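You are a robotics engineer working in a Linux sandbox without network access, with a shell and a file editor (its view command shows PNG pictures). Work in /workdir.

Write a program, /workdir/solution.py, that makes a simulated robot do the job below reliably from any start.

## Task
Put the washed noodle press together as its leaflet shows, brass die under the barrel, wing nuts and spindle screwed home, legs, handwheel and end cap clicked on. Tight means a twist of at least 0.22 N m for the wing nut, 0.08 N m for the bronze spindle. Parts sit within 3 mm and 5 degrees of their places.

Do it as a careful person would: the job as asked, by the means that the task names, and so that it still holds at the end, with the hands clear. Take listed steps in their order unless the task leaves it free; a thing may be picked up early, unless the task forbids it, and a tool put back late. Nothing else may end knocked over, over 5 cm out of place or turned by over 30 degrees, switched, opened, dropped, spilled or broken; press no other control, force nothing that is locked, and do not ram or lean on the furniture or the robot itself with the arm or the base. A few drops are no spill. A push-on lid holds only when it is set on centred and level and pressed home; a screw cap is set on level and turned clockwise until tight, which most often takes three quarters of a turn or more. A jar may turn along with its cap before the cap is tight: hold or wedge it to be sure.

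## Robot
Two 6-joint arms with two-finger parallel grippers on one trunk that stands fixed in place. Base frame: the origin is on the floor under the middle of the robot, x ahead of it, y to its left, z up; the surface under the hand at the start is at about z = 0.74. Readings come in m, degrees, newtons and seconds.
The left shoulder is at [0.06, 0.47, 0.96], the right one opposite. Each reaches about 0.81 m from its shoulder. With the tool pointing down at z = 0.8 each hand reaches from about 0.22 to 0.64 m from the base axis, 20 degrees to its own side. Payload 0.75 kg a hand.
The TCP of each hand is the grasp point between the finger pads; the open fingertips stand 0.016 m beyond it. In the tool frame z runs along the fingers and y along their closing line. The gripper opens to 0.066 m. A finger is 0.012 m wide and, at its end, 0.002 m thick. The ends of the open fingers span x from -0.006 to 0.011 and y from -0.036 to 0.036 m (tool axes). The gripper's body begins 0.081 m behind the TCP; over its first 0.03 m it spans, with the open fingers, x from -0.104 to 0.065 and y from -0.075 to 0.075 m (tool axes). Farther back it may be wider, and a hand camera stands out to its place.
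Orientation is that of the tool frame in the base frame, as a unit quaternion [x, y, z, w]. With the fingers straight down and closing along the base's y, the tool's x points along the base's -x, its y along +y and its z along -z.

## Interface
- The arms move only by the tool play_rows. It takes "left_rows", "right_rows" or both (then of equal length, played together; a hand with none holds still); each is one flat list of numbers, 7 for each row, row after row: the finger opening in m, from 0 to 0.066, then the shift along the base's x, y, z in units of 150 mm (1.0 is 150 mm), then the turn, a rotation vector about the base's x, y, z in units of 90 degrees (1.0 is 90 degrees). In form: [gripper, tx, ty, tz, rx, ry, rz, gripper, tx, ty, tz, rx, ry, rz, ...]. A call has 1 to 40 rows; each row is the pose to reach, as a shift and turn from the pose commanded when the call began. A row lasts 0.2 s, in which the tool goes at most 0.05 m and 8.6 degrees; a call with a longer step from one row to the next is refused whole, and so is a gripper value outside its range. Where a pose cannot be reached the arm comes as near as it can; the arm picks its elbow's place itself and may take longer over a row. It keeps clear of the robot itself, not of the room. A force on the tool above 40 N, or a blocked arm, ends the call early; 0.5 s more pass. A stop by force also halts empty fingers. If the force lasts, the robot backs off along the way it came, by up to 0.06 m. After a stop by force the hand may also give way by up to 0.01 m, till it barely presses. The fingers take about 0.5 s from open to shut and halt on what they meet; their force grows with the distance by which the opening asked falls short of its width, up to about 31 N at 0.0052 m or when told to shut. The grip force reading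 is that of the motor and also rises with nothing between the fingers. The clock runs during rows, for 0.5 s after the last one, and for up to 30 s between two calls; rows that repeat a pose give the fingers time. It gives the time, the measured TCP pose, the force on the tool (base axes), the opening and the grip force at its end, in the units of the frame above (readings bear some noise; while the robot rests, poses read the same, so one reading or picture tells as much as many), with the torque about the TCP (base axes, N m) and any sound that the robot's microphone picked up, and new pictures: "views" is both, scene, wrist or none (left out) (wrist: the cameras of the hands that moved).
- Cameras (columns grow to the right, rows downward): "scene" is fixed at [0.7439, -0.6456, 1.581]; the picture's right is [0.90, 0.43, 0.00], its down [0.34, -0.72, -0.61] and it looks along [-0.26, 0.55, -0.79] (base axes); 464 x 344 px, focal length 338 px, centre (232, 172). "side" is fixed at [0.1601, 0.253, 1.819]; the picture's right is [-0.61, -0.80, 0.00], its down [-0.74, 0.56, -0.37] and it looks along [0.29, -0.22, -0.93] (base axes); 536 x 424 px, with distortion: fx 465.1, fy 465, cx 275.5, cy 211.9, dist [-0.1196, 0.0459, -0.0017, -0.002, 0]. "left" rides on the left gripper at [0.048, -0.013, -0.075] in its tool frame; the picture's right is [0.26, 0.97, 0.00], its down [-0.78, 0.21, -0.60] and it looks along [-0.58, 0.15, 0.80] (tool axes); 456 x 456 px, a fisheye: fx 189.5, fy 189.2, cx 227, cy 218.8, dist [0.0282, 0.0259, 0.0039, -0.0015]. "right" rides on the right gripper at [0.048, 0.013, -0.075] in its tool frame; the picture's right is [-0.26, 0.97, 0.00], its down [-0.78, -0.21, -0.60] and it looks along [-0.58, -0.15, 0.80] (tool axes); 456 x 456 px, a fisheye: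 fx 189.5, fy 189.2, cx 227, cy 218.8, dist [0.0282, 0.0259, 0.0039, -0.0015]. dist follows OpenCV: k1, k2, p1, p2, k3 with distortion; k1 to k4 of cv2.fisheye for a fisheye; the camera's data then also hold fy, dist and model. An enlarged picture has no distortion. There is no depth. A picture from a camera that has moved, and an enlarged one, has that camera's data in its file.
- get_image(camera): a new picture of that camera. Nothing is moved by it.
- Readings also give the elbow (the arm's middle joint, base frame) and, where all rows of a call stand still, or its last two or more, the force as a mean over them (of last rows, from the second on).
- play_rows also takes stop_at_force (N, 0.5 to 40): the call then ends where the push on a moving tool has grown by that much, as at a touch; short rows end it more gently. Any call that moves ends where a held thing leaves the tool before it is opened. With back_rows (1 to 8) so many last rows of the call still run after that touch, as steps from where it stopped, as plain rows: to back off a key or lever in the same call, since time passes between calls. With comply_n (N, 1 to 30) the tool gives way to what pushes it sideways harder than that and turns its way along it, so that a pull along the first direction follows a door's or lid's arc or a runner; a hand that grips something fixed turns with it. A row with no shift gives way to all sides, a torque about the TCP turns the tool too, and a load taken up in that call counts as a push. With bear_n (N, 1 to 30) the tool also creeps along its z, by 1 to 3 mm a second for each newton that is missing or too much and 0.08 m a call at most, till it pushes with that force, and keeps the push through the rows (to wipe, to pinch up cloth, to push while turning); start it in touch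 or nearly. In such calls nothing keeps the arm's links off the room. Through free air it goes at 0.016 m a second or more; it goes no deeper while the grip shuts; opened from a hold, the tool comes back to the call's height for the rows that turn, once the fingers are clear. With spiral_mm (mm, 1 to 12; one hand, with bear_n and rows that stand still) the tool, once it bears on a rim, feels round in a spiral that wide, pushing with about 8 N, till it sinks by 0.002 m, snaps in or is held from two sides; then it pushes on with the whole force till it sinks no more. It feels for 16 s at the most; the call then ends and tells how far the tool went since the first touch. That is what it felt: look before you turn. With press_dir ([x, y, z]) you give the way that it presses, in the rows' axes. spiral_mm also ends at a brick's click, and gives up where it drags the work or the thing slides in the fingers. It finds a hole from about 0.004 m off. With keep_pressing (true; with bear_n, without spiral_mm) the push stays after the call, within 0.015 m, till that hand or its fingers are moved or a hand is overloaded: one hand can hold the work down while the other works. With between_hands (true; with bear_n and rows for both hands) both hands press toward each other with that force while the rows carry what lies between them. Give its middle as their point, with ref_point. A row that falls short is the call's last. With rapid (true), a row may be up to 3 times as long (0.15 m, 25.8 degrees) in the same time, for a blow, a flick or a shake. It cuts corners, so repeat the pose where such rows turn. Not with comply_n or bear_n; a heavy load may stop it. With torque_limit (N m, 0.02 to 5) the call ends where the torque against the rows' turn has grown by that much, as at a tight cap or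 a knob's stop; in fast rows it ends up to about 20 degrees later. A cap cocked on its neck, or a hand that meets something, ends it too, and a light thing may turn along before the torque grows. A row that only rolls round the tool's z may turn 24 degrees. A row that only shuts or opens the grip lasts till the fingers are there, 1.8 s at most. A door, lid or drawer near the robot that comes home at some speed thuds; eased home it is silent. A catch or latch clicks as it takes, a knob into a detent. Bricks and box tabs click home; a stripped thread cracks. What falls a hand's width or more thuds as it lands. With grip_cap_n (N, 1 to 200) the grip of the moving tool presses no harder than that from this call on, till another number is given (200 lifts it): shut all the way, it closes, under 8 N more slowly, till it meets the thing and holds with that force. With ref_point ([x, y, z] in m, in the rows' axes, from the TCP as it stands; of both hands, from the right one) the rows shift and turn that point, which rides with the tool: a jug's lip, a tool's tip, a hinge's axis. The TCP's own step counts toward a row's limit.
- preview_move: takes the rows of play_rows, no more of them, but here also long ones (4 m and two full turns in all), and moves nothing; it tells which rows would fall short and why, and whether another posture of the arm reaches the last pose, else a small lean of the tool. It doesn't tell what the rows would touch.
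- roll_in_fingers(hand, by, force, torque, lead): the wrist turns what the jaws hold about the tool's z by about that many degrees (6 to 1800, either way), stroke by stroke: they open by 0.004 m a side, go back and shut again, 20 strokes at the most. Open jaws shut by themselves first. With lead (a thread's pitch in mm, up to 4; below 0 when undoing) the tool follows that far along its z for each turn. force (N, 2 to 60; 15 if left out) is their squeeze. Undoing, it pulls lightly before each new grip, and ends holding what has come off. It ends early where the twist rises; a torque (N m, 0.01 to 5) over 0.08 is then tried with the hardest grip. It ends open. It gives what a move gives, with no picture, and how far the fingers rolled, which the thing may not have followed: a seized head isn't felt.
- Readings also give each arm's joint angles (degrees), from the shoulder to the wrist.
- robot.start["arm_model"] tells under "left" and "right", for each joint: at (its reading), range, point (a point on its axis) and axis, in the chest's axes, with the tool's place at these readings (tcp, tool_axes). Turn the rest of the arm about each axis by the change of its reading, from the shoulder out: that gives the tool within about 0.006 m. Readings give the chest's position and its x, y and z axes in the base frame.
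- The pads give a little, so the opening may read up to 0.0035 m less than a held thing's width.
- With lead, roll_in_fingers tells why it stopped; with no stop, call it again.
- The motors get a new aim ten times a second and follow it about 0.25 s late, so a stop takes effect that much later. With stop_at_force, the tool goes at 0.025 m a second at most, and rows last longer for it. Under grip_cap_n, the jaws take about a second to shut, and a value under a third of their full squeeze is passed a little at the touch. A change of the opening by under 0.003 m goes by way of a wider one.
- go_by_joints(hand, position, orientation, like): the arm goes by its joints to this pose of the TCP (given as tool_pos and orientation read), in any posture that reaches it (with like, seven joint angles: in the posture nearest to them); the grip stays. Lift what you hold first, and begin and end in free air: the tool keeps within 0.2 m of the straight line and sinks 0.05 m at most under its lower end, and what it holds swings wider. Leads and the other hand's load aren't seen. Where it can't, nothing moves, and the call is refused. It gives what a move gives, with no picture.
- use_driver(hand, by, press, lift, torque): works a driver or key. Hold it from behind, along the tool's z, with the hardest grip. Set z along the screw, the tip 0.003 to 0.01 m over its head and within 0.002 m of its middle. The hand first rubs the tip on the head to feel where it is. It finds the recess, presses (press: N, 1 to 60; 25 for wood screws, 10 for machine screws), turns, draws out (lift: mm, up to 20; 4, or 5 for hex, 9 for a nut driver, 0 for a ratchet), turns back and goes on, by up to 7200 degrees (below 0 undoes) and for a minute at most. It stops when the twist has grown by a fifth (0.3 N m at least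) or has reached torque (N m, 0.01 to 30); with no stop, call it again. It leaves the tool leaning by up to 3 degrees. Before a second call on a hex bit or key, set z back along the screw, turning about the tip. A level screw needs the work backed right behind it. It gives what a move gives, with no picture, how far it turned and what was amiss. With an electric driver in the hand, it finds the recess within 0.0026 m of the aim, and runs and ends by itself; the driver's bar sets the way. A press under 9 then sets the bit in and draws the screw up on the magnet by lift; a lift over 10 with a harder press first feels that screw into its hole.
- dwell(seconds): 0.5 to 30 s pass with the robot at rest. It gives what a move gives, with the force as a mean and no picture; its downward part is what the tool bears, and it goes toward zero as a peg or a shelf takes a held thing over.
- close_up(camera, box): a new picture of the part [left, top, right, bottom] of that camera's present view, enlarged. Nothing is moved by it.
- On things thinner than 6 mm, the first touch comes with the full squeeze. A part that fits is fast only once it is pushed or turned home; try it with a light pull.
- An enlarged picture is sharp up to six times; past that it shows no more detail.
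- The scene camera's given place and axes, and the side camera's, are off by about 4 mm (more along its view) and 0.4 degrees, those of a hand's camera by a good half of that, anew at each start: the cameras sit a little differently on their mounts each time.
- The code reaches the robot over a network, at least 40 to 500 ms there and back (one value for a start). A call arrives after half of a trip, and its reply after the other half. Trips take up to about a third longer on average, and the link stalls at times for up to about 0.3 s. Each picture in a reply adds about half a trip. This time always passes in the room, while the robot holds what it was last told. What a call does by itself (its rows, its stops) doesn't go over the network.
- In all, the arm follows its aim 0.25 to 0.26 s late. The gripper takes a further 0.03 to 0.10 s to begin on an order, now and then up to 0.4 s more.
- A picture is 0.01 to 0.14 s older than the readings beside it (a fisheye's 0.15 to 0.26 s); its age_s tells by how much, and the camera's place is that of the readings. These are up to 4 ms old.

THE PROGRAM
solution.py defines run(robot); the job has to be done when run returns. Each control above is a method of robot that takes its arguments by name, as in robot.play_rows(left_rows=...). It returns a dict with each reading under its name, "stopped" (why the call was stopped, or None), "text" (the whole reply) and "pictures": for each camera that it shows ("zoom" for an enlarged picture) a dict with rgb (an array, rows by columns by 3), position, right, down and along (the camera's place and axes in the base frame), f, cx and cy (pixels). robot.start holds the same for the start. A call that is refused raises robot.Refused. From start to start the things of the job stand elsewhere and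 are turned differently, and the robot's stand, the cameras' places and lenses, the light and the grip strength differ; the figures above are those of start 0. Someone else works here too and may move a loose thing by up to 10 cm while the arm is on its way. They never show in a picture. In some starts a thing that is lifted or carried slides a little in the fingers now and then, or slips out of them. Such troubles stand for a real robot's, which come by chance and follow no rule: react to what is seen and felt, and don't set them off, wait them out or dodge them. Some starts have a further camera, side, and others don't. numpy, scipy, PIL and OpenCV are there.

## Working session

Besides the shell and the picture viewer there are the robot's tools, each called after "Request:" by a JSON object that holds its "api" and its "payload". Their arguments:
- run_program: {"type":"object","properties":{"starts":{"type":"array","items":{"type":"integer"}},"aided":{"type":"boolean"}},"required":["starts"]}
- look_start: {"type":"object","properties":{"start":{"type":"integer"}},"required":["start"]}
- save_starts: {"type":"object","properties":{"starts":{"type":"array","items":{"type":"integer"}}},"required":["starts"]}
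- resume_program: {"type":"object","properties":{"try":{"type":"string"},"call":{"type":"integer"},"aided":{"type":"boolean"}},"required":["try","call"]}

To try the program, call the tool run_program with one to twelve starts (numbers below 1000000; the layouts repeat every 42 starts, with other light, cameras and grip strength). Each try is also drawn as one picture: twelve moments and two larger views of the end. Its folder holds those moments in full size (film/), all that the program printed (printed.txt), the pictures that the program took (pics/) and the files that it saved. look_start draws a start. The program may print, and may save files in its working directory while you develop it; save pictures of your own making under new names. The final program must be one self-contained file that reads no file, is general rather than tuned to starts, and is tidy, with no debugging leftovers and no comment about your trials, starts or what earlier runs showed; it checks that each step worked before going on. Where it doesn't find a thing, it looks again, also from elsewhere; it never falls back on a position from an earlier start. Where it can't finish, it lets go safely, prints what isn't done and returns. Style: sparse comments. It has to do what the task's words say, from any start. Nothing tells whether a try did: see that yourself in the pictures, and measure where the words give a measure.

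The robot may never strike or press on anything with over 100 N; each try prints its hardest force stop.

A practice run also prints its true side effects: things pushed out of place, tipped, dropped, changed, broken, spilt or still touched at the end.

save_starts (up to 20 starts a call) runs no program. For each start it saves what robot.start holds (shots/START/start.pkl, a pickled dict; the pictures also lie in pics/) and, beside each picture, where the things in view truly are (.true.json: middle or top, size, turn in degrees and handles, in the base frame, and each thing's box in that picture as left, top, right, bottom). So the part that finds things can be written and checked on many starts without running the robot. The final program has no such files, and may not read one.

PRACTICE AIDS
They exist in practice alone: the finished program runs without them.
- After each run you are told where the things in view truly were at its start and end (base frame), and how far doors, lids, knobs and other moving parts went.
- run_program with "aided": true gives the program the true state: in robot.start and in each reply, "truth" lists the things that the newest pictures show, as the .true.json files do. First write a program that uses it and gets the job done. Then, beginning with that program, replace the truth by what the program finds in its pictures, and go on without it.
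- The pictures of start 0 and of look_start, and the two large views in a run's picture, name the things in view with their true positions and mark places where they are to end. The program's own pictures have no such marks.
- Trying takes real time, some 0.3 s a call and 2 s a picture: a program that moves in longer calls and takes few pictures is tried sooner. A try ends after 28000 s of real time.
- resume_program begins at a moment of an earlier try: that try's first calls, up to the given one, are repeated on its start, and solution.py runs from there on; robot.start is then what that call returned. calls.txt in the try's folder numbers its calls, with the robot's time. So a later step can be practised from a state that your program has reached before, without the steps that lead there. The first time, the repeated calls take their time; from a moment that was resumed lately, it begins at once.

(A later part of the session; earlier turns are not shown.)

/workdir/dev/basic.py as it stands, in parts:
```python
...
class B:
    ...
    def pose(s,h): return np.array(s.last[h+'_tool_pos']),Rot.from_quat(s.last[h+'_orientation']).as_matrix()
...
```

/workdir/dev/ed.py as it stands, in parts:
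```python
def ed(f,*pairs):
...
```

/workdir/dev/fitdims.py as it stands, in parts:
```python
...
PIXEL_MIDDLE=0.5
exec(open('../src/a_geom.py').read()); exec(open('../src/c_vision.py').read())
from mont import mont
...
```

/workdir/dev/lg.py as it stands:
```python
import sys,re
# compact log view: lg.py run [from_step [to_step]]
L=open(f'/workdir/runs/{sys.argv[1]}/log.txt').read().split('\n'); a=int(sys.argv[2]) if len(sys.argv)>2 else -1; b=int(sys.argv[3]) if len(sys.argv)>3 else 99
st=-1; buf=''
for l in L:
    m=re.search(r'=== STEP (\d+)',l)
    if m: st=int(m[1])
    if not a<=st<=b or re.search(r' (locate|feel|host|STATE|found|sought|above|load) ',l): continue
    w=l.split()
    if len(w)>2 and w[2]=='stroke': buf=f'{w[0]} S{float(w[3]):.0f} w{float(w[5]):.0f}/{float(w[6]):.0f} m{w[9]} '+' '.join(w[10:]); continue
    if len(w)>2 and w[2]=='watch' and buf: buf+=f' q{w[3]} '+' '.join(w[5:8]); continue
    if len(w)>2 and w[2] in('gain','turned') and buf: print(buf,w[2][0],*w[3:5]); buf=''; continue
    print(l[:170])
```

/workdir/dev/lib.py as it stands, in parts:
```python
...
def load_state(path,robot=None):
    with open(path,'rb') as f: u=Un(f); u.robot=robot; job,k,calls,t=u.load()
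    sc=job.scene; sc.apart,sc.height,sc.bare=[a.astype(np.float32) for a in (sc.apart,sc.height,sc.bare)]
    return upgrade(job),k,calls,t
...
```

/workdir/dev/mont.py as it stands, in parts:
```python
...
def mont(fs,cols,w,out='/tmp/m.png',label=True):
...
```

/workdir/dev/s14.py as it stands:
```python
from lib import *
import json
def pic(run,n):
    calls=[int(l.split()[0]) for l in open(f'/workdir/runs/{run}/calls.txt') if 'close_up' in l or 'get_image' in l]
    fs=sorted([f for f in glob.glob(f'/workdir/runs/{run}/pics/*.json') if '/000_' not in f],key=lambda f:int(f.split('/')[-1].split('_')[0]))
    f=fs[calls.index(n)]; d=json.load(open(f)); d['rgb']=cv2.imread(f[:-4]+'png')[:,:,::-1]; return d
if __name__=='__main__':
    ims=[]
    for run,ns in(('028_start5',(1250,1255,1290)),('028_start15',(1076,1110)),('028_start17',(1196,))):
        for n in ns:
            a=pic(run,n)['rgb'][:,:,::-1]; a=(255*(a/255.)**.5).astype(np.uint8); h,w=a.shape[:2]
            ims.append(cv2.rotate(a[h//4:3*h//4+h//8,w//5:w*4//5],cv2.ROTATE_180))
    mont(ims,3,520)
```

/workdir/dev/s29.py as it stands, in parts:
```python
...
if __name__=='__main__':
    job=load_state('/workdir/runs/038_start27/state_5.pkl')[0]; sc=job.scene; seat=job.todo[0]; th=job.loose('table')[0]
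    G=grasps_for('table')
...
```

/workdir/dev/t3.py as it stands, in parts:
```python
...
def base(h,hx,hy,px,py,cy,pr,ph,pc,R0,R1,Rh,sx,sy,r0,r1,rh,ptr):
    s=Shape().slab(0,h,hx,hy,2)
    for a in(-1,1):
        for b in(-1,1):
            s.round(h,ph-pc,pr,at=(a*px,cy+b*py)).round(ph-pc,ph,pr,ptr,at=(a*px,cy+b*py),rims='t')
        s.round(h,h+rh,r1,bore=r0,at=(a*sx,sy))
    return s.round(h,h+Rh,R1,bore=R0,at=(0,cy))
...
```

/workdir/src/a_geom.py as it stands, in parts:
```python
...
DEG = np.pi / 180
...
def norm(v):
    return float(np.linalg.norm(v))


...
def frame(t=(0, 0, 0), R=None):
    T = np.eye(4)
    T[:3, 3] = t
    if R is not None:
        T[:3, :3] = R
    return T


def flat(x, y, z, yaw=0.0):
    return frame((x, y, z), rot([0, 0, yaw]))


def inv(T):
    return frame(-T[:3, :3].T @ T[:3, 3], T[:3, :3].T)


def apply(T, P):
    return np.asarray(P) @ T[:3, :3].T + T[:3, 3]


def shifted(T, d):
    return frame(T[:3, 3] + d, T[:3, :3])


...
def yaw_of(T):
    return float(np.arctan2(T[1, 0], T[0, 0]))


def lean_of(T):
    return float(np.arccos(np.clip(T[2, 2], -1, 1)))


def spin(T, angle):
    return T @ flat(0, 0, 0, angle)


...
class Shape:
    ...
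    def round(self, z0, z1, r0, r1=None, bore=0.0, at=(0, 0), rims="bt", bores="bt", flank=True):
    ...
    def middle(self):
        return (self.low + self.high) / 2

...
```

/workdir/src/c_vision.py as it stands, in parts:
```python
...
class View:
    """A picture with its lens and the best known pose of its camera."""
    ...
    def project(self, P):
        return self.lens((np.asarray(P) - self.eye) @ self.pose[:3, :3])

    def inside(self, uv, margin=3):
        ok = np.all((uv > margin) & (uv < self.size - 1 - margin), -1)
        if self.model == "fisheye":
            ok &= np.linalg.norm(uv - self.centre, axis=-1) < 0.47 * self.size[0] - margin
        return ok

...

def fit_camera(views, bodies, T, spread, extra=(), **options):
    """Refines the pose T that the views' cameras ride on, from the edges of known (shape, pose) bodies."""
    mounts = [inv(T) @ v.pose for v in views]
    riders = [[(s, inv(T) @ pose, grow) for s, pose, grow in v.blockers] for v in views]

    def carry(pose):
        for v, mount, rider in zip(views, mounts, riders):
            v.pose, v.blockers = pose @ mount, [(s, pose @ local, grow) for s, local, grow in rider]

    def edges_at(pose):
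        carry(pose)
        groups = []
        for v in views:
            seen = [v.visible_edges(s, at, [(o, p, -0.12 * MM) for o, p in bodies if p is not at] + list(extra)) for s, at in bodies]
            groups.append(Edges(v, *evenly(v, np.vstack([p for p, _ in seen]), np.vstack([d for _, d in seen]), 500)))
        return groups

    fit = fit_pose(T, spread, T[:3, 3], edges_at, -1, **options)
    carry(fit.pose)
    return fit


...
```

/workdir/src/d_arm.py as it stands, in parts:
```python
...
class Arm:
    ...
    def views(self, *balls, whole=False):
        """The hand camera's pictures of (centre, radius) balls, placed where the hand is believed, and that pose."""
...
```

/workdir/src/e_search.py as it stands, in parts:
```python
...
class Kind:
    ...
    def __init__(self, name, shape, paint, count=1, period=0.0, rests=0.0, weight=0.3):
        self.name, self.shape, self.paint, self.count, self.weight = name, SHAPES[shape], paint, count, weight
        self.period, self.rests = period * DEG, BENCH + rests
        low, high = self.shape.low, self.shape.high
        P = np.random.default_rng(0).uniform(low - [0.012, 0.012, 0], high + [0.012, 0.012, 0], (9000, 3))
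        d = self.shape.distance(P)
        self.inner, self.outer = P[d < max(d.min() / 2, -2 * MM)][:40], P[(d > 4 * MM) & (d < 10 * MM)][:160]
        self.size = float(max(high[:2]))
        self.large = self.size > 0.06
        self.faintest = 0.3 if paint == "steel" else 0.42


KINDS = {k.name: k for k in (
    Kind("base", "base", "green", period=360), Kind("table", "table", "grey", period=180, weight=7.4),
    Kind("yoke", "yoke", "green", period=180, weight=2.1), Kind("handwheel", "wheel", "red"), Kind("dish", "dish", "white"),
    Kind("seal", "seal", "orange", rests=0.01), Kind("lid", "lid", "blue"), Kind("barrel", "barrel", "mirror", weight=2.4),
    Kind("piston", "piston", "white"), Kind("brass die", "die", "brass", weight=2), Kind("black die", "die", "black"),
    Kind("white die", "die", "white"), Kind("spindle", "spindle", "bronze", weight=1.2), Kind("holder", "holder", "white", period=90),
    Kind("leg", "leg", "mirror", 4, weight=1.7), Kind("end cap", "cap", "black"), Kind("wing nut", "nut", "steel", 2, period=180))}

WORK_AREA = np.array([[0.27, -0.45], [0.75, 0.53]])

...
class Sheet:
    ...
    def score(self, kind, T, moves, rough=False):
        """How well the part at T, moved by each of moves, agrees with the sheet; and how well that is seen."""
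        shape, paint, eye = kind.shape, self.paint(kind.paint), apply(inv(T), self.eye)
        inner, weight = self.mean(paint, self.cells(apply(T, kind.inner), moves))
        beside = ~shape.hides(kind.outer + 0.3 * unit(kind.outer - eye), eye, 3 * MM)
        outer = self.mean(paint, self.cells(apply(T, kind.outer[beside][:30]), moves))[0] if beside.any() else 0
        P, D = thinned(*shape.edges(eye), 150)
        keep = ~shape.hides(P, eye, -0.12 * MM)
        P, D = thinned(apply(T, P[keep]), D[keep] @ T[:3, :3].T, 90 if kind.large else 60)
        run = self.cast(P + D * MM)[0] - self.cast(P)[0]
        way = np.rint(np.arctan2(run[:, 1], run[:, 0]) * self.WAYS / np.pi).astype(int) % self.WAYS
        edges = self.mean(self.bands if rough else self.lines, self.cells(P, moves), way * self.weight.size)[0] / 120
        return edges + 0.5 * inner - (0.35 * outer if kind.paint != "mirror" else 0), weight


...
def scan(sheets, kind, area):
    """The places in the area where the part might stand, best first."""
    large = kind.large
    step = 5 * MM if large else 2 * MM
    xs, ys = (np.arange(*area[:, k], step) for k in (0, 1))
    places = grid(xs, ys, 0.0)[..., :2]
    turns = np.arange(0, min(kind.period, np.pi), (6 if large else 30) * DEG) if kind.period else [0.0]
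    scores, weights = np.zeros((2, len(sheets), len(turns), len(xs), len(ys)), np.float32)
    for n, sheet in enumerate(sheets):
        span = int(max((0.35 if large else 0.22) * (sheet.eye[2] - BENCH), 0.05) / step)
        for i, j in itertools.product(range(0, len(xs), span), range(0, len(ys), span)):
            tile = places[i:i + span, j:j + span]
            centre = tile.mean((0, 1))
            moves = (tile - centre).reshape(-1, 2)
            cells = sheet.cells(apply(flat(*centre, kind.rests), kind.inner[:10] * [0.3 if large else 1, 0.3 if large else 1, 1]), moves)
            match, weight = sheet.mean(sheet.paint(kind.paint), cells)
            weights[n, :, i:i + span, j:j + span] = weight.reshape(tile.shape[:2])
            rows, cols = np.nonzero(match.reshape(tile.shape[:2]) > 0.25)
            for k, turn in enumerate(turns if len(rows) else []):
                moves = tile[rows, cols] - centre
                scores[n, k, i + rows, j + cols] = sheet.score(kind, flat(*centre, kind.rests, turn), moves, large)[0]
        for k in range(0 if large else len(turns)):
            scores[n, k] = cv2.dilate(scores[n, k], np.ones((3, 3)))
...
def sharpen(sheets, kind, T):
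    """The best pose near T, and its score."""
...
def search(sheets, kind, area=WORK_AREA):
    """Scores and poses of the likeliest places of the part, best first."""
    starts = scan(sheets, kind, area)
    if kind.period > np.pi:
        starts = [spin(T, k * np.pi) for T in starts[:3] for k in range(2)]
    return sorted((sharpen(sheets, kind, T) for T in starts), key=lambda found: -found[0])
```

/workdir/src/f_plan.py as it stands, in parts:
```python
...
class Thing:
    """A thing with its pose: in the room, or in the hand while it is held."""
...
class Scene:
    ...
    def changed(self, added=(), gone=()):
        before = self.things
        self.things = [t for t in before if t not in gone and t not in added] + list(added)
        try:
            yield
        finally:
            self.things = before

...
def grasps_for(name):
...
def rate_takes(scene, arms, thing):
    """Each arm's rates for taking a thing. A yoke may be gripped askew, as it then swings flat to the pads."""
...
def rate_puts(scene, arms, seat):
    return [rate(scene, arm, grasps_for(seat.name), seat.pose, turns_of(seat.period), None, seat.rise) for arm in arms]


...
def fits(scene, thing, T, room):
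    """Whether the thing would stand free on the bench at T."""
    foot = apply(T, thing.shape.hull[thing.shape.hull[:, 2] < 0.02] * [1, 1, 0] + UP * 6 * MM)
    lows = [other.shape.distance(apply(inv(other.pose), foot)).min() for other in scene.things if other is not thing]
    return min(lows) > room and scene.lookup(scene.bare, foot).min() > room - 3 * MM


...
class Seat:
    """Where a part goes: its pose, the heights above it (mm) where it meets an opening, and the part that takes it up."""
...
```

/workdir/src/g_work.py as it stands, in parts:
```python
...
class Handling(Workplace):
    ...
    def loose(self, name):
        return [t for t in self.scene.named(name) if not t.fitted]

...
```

```bash
cd /workdir/dev; for r in 036_start23 034_start9 035_start13 036_start3 034_start14; do python3 lg.py $r | grep "PLAN table"; echo; done; cat > s31.py <<'E'
from s29 import *
job=load_state('/workdir/runs/038_start27/state_5.pkl')[0]; sc=job.scene; seat=job.todo[0]; th=job.loose('table')[0]
G=grasps_for('table'); Lf,R=job.arms
bars=[t for t in sc.things if t.name in PINCHES and not t.fitted and t is not th]
t0=time.time()
with sc.changed(gone=bars+[th]):
    for x in np.arange(.28,.45,.01):
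      for y in np.arange(-.16,.1,.01):
        if norm(np.array([x,y])-R.shoulder[:2])>.6: continue
        for yaw in np.arange(0,180,10):
            T=flat(x,y,BENCH,yaw*DEG)
            if not fits(sc,th,T,6*MM): continue
            t=Thing(th.kind,T); up=rate_takes(sc,[R],t)[0][0].min(); dn=rate_puts(sc,[Lf],Seat('table',T))[0][0].min()
            if np.isfinite(up+dn): print(round(x,2),round(y,2),yaw,round(up,1),round(dn,1),fits(sc,th,T,11*MM))
print(time.time()-t0)
E
python3 s31.py
```

```text
196 376s PLAN table left 29.48 drag tilt 30.00 [0.632 0.302] [0.543 0.258]
213 425s PLAN table left 18.54 seat tilt 45.00 [0.543 0.263] [0.487 -0.079]

273 616s PLAN table left 64.12 drag tilt 30.00 [0.622 0.197] [0.484 0.175]
291 666s PLAN table left 51.89 drag tilt 0.00 [0.495 0.175] [0.471 0.207]
361 882s PLAN table left 80.04 rest tilt 0.00 [0.470 0.205] [0.500 0.220]
385 938s PLAN table left 67.24 rest tilt 40.00 [0.500 0.220] [0.370 -0.080]
412 1001s PLAN table right 31.82 drag tilt 0.00 [0.370 -0.080] [0.357 -0.118]
432 1056s PLAN table right 19.23 seat tilt 40.00 [0.357 -0.118] [0.559 -0.081]

296 535s PLAN table left 36.46 drag tilt 0.00 [0.532 0.210] [0.434 0.191]
314 593s PLAN table left 22.86 seat tilt 60.00 [0.436 0.190] [0.524 -0.057]

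217 435s PLAN table left 15.21 seat tilt 50.00 [0.566 0.259] [0.536 0.004]

281 647s PLAN table left 64.72 drag tilt 20.00 [0.624 0.229] [0.529 0.259]
298 687s PLAN table left 38.55 drag tilt 0.00 [0.546 0.258] [0.446 0.265]
316 744s PLAN table left 25.36 seat tilt 60.00 [0.448 0.264] [0.619 -0.021]

0.31 -0.14 90 4.6 17.7 False
0.31 -0.13 90 4.6 10.2 False
0.31 -0.12 90 4.6 8.3 False
0.31 -0.11 90 4.5 4.5 False
0.32 -0.14 80 4.6 22.7 False
0.32 -0.13 90 4.6 8.3 True
0.32 -0.13 100 4.6 8.3 False
0.32 -0.12 90 4.5 5.7 True
0.32 -0.12 100 4.5 5.7 False
0.32 -0.11 90 4.5 4.4 False
0.32 -0.11 100 4.5 4.4 False
0.33 -0.13 90 4.5 11.0 False
0.33 -0.13 100 4.6 11.0 False
0.33 -0.12 90 4.5 6.5 False
0.33 -0.12 100 4.5 6.5 False
0.33 -0.11 90 4.5 4.9 False
0.33 -0.11 100 4.5 4.9 False
11.837331771850586
```

```bash
cd /workdir; grep -l -E "slipped|left the tool" runs/0*/log.txt runs/0*/printed.txt 2>/dev/null | xargs -n1 dirname | sort -u | tr '\n' ' '; for d in $(grep -l -E "slipped|left the tool" runs/0*/log.txt | xargs -n1 dirname); do echo $d; grep -B6 -A12 -m1 -E "slipped|left the tool" $d/log.txt | grep -E "PLAN|width|load|left the|slipped|heard|searched|hover" | cut -c1-130 | head -8; done | tail -70; ls runs/038_start31/dbg | tail -8
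```

```text
runs/020_start15 runs/024_start15 runs/028_start17 runs/028_start18 runs/034_start13 runs/036_start12 runs/037_start45 runs/038_start30 runs/020_start15
620 1002s width 37.10
633 1027s width 33.30
635 1030s   >> stopped in row 4 (left hand): the held thing left the tool; the commanded pose is now the measured one
lib.Setback: the left arm was stopped (stopped in row 4 (left hand): the held thing left the tool; the commanded pose is now the m
runs/024_start15
538 874s   >> stopped in row 4 (left hand): the held thing left the tool; the commanded pose is now the measured one
557 927s   >> stopped in row 4 (left hand): the held thing left the tool; the commanded pose is now the measured one
572 978s   >> stopped in row 1 (left hand): the held thing left the tool; the commanded pose is now the measured one
runs/028_start17
797 1405s   >> stopped in row 9 (left hand): the held thing left the tool; the commanded pose is now the measured one
803 1415s PLAN wing nut right 7.12 seat tilt 30.00 [0.355 -0.167] [0.522 -0.066]
813 1442s width 16.90 33.00
814 1444s load 1.60
runs/028_start18
518 803s PLAN wing nut right 8.98 seat tilt 45.00 [0.418 -0.244] [0.542 0.029]
527 824s width 37.40 13.90
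528 827s   >> stopped in row 9 (right hand): the held thing left the tool; the commanded pose is now the measured one
529 828s TROUBLE Stopped('the right arm was stopped (stopped in row 9 (right hand): the held thing left the play<follow<line<lift
536 837s searched wing nut 0.57 [0.413 -0.219] 30.00
536 837s searched wing nut 0.52 [0.408 -0.220] 150.00
536 837s searched wing nut 0.44 [0.399 -0.215] 16.00
536 837s searched wing nut 0.44 [0.421 -0.214] 74.00
runs/034_start13
368 729s width 42.90 32.90
369 731s load 1.24 -3.17 31.30
372 737s   >> stopped in row 16 (right hand): the held thing left the tool; the commanded pose is now the measured one
373 738s TROUBLE Stopped('the right arm was stopped (stopped in row 16 (right hand): the held thing left th play<follow<travel<hov
380 744s searched brass die 0.89 [0.373 -0.064] 0.00
380 744s PLAN brass die right 13.44 seat tilt 40.00 [0.373 -0.064] [0.524 -0.057]
388 759s width 42.60 33.10
389 762s load 1.45 -2.66 31.94
runs/036_start12
311 531s width 42.50 32.90
312 534s load 1.82 -3.50 31.93
315 538s   >> stopped in row 12 (left hand): the held thing left the tool; the commanded pose is now the measured one
316 539s TROUBLE Stopped('the left arm was stopped (stopped in row 12 (left hand): the held thing left the  play<follow<travel<hov
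323 546s searched brass die 0.87 [0.332 0.025] 0.00
323 546s PLAN brass die left 9.31 seat tilt 45.00 [0.332 0.025] [0.523 0.002]
331 560s width 42.30 33.70
332 562s load 1.13 -3.22 31.11
runs/038_start30
103 199s width 21.00 28.40
104 201s load 1.65 -5.98 30.34
107 205s   >> stopped in row 10 (left hand): the held thing left the tool; the commanded pose is now the measured one
108 206s TROUBLE Stopped('the left arm was stopped (stopped in row 10 (left hand): the held thing left the  play<follow<travel<hov
115 213s searched leg 0.72 [0.416 0.290] 0.00
115 213s PLAN leg left 2.62 seat tilt 5.00 [0.416 0.290] [0.540 0.200]
123 228s width 21.40 27.80
124 231s load 1.81 -5.60 29.60
1243_overlook0.jpg
1249_overlook0.jpg
1254_overlook0.jpg
1259_overlook0.jpg
1264_overlook0.jpg
1269_overlook0.jpg
1275_overlook0.jpg
1280_overlook0.jpg
```

```bash
cd /workdir/dev; cat > s32.py <<'E'
from s14 import *
run='038_start31'
job=load_state(f'/workdir/runs/{run}/state_14.pkl')[0]
ims=[]
for l in open(f'/workdir/runs/{run}/calls.txt'):
    if 'close_up' in l and int(l.split()[0])<75:
        n=int(l.split()[0]); v=View(pic(run,n)); uv=v.project(np.array([.315,-.287,.755]))
        if v.inside(uv,15):
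            s=norm(v.project(np.array([.315,-.287,.755])+.07*v.pose[:3,0])-uv)
            ims.append(cv2.resize(cv2.getRectSubPix(np.ascontiguousarray(v.rgb[:,:,::-1]),(int(2*s),int(2*s)),tuple(map(float,uv))),(400,400),interpolation=cv2.INTER_CUBIC)); print(n,s)
mont(ims,4,400)
E
python3 s32.py
```

```text
6 78.69209237549734
7 78.8657508391255
20 69.82981659710367
21 70.63158048367507
55 37.57200655625732
61 89.15186639419076
72 57.24126225793238
```

View /tmp/m.png

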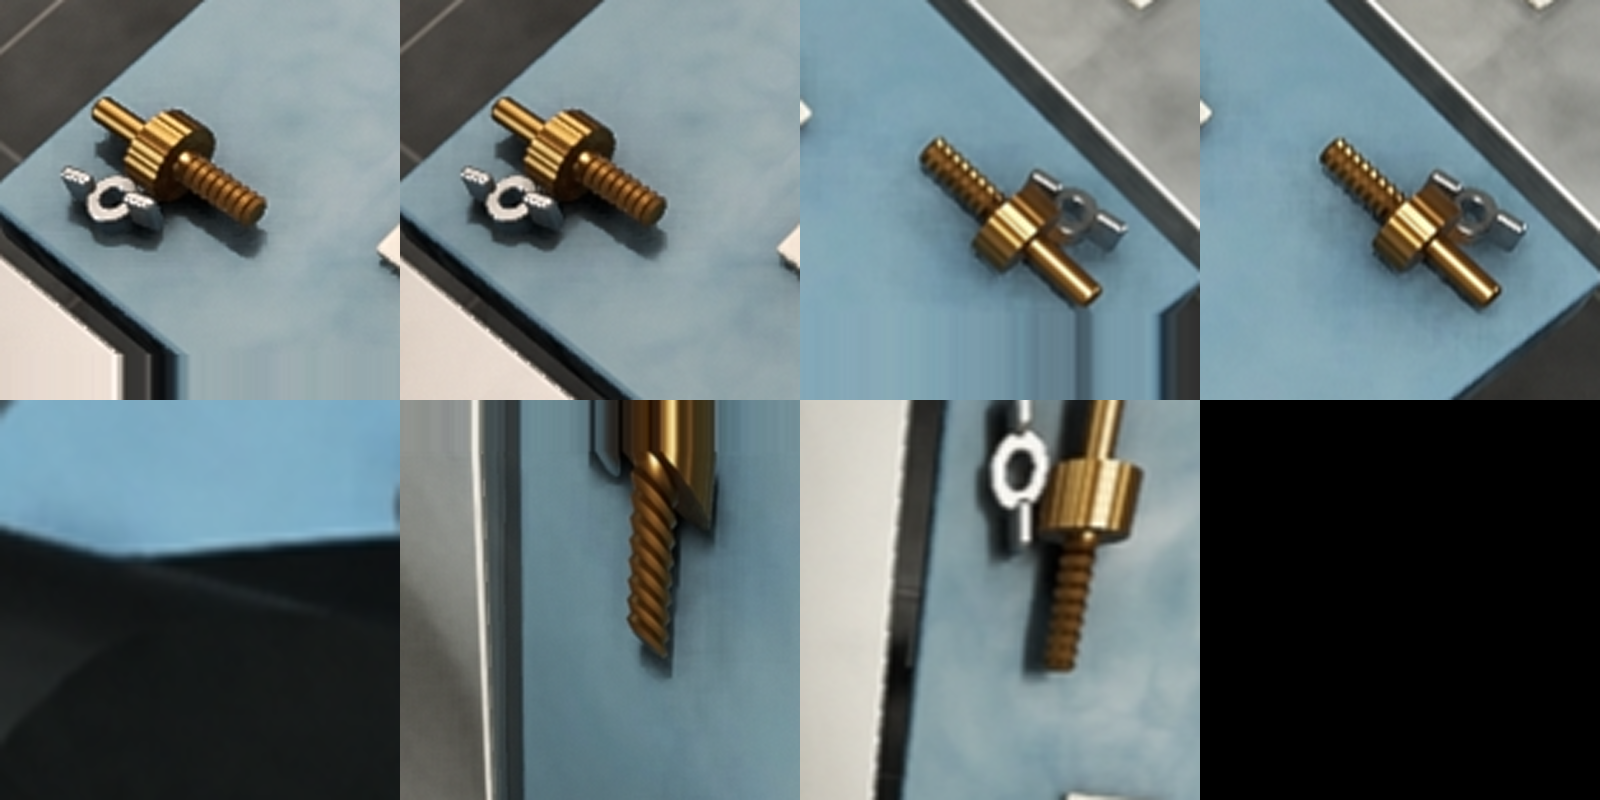

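```bash
cd /workdir/dev; cat > s33.py <<'E'
from s29 import *
seen={}
for d in sorted(glob.glob('/workdir/runs/03[4-8]_start*')):
    if os.path.exists(d+'/state_0.pkl'): seen[int(d.split('start')[1])]=d
for s,d in sorted(seen.items()):
    job=load_state(d+'/state_0.pkl')[0]; b=job.base.pose[:2,3]; sc=job.scene
    P=np.array([t.pose[:2,3] for t in sc.things]); 
    col=sc.bare[int((0.45-.16)/MM)]; ys=np.nonzero(sc.bare[120:420].max(0)>.01)[0]*MM-.58
    print(s,b.round(2),round(yaw_of(job.base.pose)/DEG),'x',P[:,0].min().round(2),P[:,0].max().round(2),'y',P[:,1].min().round(2),P[:,1].max().round(2),'rel',(P[:,1].min()-b[1]).round(2),(P[:,1].max()-b[1]).round(2),'bench from',ys.min().round(2),(ys.min()-b[1]).round(2),len(sc.things),len(job.fixed))
E
python3 s33.py; ls fake | head -30
```

```text
0 [ 0.54 -0.02] 6 x 0.3 0.65 y -0.37 0.36 rel -0.36 0.38 bench from -0.42 -0.41 22 2
1 [0.52 0.01] 8 x 0.28 0.6 y -0.39 0.33 rel -0.4 0.32 bench from -0.58 -0.59 22 2
2 [0.53 0.03] -94 x 0.29 0.68 y -0.3 0.38 rel -0.33 0.35 bench from -0.37 -0.4 22 2
3 [0.51 0.  ] -88 x 0.28 0.6 y -0.37 0.35 rel -0.38 0.35 bench from -0.49 -0.5 22 2
4 [ 0.46 -0.01] -92 x 0.32 0.63 y -0.43 0.36 rel -0.42 0.37 bench from -0.48 -0.47 22 2
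5 [0.53 0.05] -14 x 0.3 0.68 y -0.35 0.41 rel -0.4 0.36 bench from -0.58 -0.63 22 2
6 [ 0.53 -0.04] 11 x 0.29 0.72 y -0.45 0.29 rel -0.41 0.33 bench from -0.58 -0.54 22 2
7 [ 0.52 -0.01] -2 x 0.29 0.61 y -0.38 0.37 rel -0.37 0.38 bench from -0.58 -0.57 22 2
8 [0.54 0.02] 9 x 0.35 0.71 y -0.35 0.39 rel -0.37 0.36 bench from -0.58 -0.6 22 2
9 [ 0.56 -0.05] -179 x 0.35 0.67 y -0.46 0.31 rel -0.4 0.36 bench from -0.58 -0.53 22 2
10 [0.52 0.  ] -90 x 0.3 0.73 y -0.4 0.31 rel -0.4 0.31 bench from -0.42 -0.43 22 2
11 [ 0.54 -0.  ] 86 x 0.3 0.69 y -0.4 0.33 rel -0.4 0.33 bench from -0.43 -0.42 22 2
12 [0.49 0.  ] -96 x 0.29 0.68 y -0.36 0.31 rel -0.36 0.31 bench from -0.41 -0.42 22 2
13 [ 0.49 -0.06] -90 x 0.31 0.66 y -0.44 0.3 rel -0.38 0.36 bench from -0.53 -0.48 22 2
14 [ 0.59 -0.02] -97 x 0.37 0.74 y -0.42 0.32 rel -0.4 0.33 bench from -0.44 -0.42 22 2
15 [0.47 0.11] -94 x 0.29 0.73 y -0.29 0.44 rel -0.4 0.33 bench from -0.58 -0.69 22 2
16 [0.5  0.14] -90 x 0.3 0.66 y -0.23 0.49 rel -0.37 0.35 bench from -0.27 -0.42 22 2
17 [ 0.49 -0.01] -90 x 0.28 0.65 y -0.41 0.34 rel -0.4 0.35 bench from -0.42 -0.41 22 2
18 [0.48 0.  ] -4 x 0.28 0.66 y -0.36 0.37 rel -0.37 0.36 bench from -0.58 -0.58 22 2
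19 [0.52 0.1 ] 19 x 0.29 0.63 y -0.28 0.44 rel -0.38 0.35 bench from -0.58 -0.68 22 2
20 [ 0.53 -0.03] 8 x 0.29 0.65 y -0.41 0.36 rel -0.39 0.38 bench from -0.58 -0.55 22 2
21 [0.49 0.05] -90 x 0.3 0.62 y -0.34 0.42 rel -0.39 0.37 bench from -0.58 -0.63 22 2
22 [0.53 0.1 ] -100 x 0.31 0.67 y -0.29 0.44 rel -0.4 0.34 bench from -0.31 -0.42 21 2
23 [ 0.49 -0.05] 180 x 0.3 0.63 y -0.43 0.32 rel -0.38 0.37 bench from -0.48 -0.43 22 2
24 [0.53 0.13] 86 x 0.3 0.65 y -0.24 0.49 rel -0.37 0.35 bench from -0.27 -0.41 22 2
25 [ 0.49 -0.01] -90 x 0.3 0.67 y -0.39 0.33 rel -0.38 0.34 bench from -0.58 -0.57 22 2
26 [0.55 0.08] -83 x 0.37 0.69 y -0.29 0.43 rel -0.38 0.34 bench from -0.47 -0.56 22 2
27 [ 0.48 -0.1 ] -85 x 0.31 0.57 y -0.44 0.27 rel -0.34 0.37 bench from -0.52 -0.42 20 2
28 [ 0.49 -0.01] -90 x 0.3 0.68 y -0.34 0.33 rel -0.34 0.33 bench from -0.58 -0.57 22 2
29 [0.48 0.02] -98 x 0.29 0.62 y -0.4 0.37 rel -0.41 0.35 bench from -0.42 -0.44 22 2
30 [0.49 0.11] -80 x 0.29 0.59 y -0.27 0.45 rel -0.38 0.34 bench from -0.58 -0.69 22 2
31 [0.51 0.11] -93 x 0.29 0.68 y -0.31 0.39 rel -0.41 0.29 bench from -0.58 -0.69 21 2
log.txt
state_f0.pkl
state_f1.pkl
state_f10.pkl
state_f11.pkl
state_f12.pkl
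state_f13.pkl
state_f14.pkl
state_f15.pkl
state_f16.pkl
state_f17.pkl
state_f18.pkl
state_f19.pkl
state_f2.pkl
state_f3.pkl
state_f4.pkl
state_f5.pkl
state_f6.pkl
state_f7.pkl
state_f8.pkl
state_f9.pkl
```

```bash
cd /workdir; cat dev/ed.py; PYTHONPATH=dev python3 - <<'E'
from ed import ed
ed('a_geom.py','''def spin(T, angle):''','''ON_SIDE = frame(R=-np.eye(3)[::-1])


def lying(T):
    return lean_of(T) > 45 * DEG


def level(T, z):
    """The nearest pose at height z that stands upright or lies on its side."""
    if lying(T):
        return flat(*T[:2, 3], z, np.arctan2(-T[1, 2], -T[0, 2])) @ ON_SIDE
    return flat(*T[:2, 3], z, yaw_of(T))


def spin(T, angle):''')
ed('c_vision.py',('def fit_camera(','        groups = []\n        for v in views:\n            seen'),'''def carry_views(views, old, new):
    """Moves the views' cameras, and the hand that they see, along with a pose."""
    move = new @ inv(old)
    for v in views:
        v.pose, v.blockers = move @ v.pose, [(shape, move @ T, grow) for shape, T, grow in v.blockers]


def fit_camera(views, bodies, T, spread, extra=(), **options):
    """Refines the pose T that the views' cameras ride on, from the edges of known (shape, pose) bodies."""
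    mount = inv(T) @ views[0].pose

    def carry(pose):
        carry_views(views, views[0].pose, pose @ mount)

    def edges_at(pose):
        carry(pose)
''')
ed('e_search.py','''        self.faintest = 0.3 if paint == "steel" else 0.42
''','''        self.faintest = 0.3 if paint == "steel" else 0.42
        self.stance = np.eye(4)

    def stances(self):
        """The kind as it stands and, if it is slender, as it lies on its side."""
        yield self
        if self.shape.high[2] > 4 * self.size:
            fallen = copy.copy(self)
            fallen.stance = shifted(ON_SIDE, [self.shape.middle[2], 0, self.size])
            fallen.period, fallen.large = 2 * np.pi, True
            yield fallen
''',
'WORK_AREA = np.array([[0.27, -0.45], [0.75, 0.53]])','WORK_AREA = np.array([[0.27, -0.53], [0.79, 0.55]])',
'''        shape, paint, eye = kind.shape, self.paint(kind.paint), apply(inv(T), self.eye)
''','''        T = T @ kind.stance
        shape, paint, eye = kind.shape, self.paint(kind.paint), apply(inv(T), self.eye)
''',
'apply(flat(*centre, kind.rests), kind.inner[:10] * [0.3 if large else 1, 0.3 if large else 1, 1]), moves)','apply(flat(*centre, kind.rests), core), moves)',
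'''    scores, weights = np.zeros((2,''','''    core = apply(kind.stance, kind.inner[:10]) * [0.3 if large else 1, 0.3 if large else 1, 1]
    scores, weights = np.zeros((2,''',
'''    return sorted((sharpen(sheets, kind, T) for T in starts), key=lambda found: -found[0])''','''    found = (sharpen(sheets, kind, T) for T in starts)
    return sorted(((score, T @ kind.stance) for score, T in found), key=lambda f: -f[0])''')
E
python3 - <<'E'
import sys; sys.path.insert(0,'/workdir/dev')
from lib import *
print(ON_SIDE,np.linalg.det(ON_SIDE)); print([(k.name,len(list(k.stances()))) for k in KINDS.values()])
E
grep -n "WORK_AREA\|upright(\|TOURS\|BENCH + 0.01\|\.large" src/*.py
```

```text
def ed(f,*pairs):
    p='/workdir/src/'+f if not f.startswith('/') else f; s=open(p).read()
    for a,b in zip(pairs[::2],pairs[1::2]):
        if isinstance(a,tuple):
            i=s.index(a[0]); j=s.index(a[1],i+1) if a[1] else len(s); s=s[:i]+b+s[j:]
        else:
            assert s.count(a)==1,(s.count(a),a); s=s.replace(a,b)
    open(p,'w').write(s)
[[-0. -0. -1.  0.]
 [-0. -1. -0.  0.]
 [-1. -0. -0.  0.]
 [ 0.  0.  0.  1.]] 1.0
[('base', 1), ('table', 1), ('yoke', 1), ('handwheel', 1), ('dish', 1), ('seal', 1), ('lid', 1), ('barrel', 1), ('piston', 1), ('brass die', 1), ('black die', 1), ('white die', 1), ('spindle', 2), ('holder', 1), ('leg', 2), ('end cap', 1), ('wing nut', 1)]
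src/e_search.py:32:        self.large = self.size > 0.06
src/e_search.py:42:            fallen.period, fallen.large = 2 * np.pi, True
src/e_search.py:54:WORK_AREA = np.array([[0.27, -0.53], [0.79, 0.55]])
src/e_search.py:62:    P = grid(np.arange(*WORK_AREA[:, 0], 0.006), np.arange(*WORK_AREA[:, 1], 0.006), BENCH).reshape(-1, 3)
src/e_search.py:171:        P, D = thinned(apply(T, P[keep]), D[keep] @ T[:3, :3].T, 90 if kind.large else 60)
src/e_search.py:187:    large = kind.large
src/e_search.py:221:    large = kind.large
src/e_search.py:236:def search(sheets, kind, area=WORK_AREA):
src/f_plan.py:65:        odd = cv2.morphologyEx(odd * (x > WORK_AREA[0, 0] + 0.01), cv2.MORPH_CLOSE, np.ones((13, 13)))
src/f_plan.py:273:        for side in (-1, 1) if thing.name == "yoke" and thing.pose[2, 3] < BENCH + 0.01 else ():
src/f_plan.py:318:    room, large = room - min(thing.shape.high[:2]), thing.kind.large
src/f_plan.py:473:        if thing.kind.large and thing.pose[2, 3] < BENCH + 0.01 and plan.cost > floor + 3 * DETOUR:
src/f_plan.py:493:    if plan.source[2, 3] < BENCH + 0.015:
src/g_work.py:4:TOURS = (((0.4, 0.36), (0.62, 0.3), (0.42, 0.1), (0.42, -0.1), (0.62, -0.28), (0.4, -0.34)), ((0.5, -0.4), (0.5, -0.15), (0.5, 0.15), (0.5, 0.43)))
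src/g_work.py:22:def upright(T):
src/g_work.py:66:        P = np.concatenate([grid(np.linspace(*WORK_AREA[:, 0], 20), np.linspace(*WORK_AREA[:, 1], 40), z) for z in (BENCH, BENCH + 0.06)])
src/g_work.py:191:            groups += self.tour(TOURS[0])
src/g_work.py:228:        area = np.clip(centre[:2] + [[-0.15], [0.15]], *(WORK_AREA + [[-0.04], [0.06]]))
src/g_work.py:232:        if self.search_in(self.fixed_views().values(), thing, WORK_AREA, SURE):
src/g_work.py:234:        return any(self.search_in(self.tour(spots), thing, WORK_AREA, PASSABLE) for spots in TOURS)
src/g_work.py:355:                spread = np.c_[spread, np.r_[0, 0, 0, T[:3, 2]] * doubt * (0.7 if held.kind.large else 3) * DEG]
src/g_work.py:443:            if arm.held.kind.large and entry > 0.015:
src/g_work.py:524:        self.carry, arm.held, arm.load, thing.pose = None, None, 0.0, upright(plan.goal)
src/g_work.py:547:            with self.scene.changed([self.lost] if self.lost and self.lost.pose[2, 3] < BENCH + 0.015 else []):
src/g_work.py:562:            return self.search_near(thing) or self.search_in(self.fixed_views().values(), thing, WORK_AREA, SURE)
src/g_work.py:579:            thing.pose = upright(fit.pose)
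```

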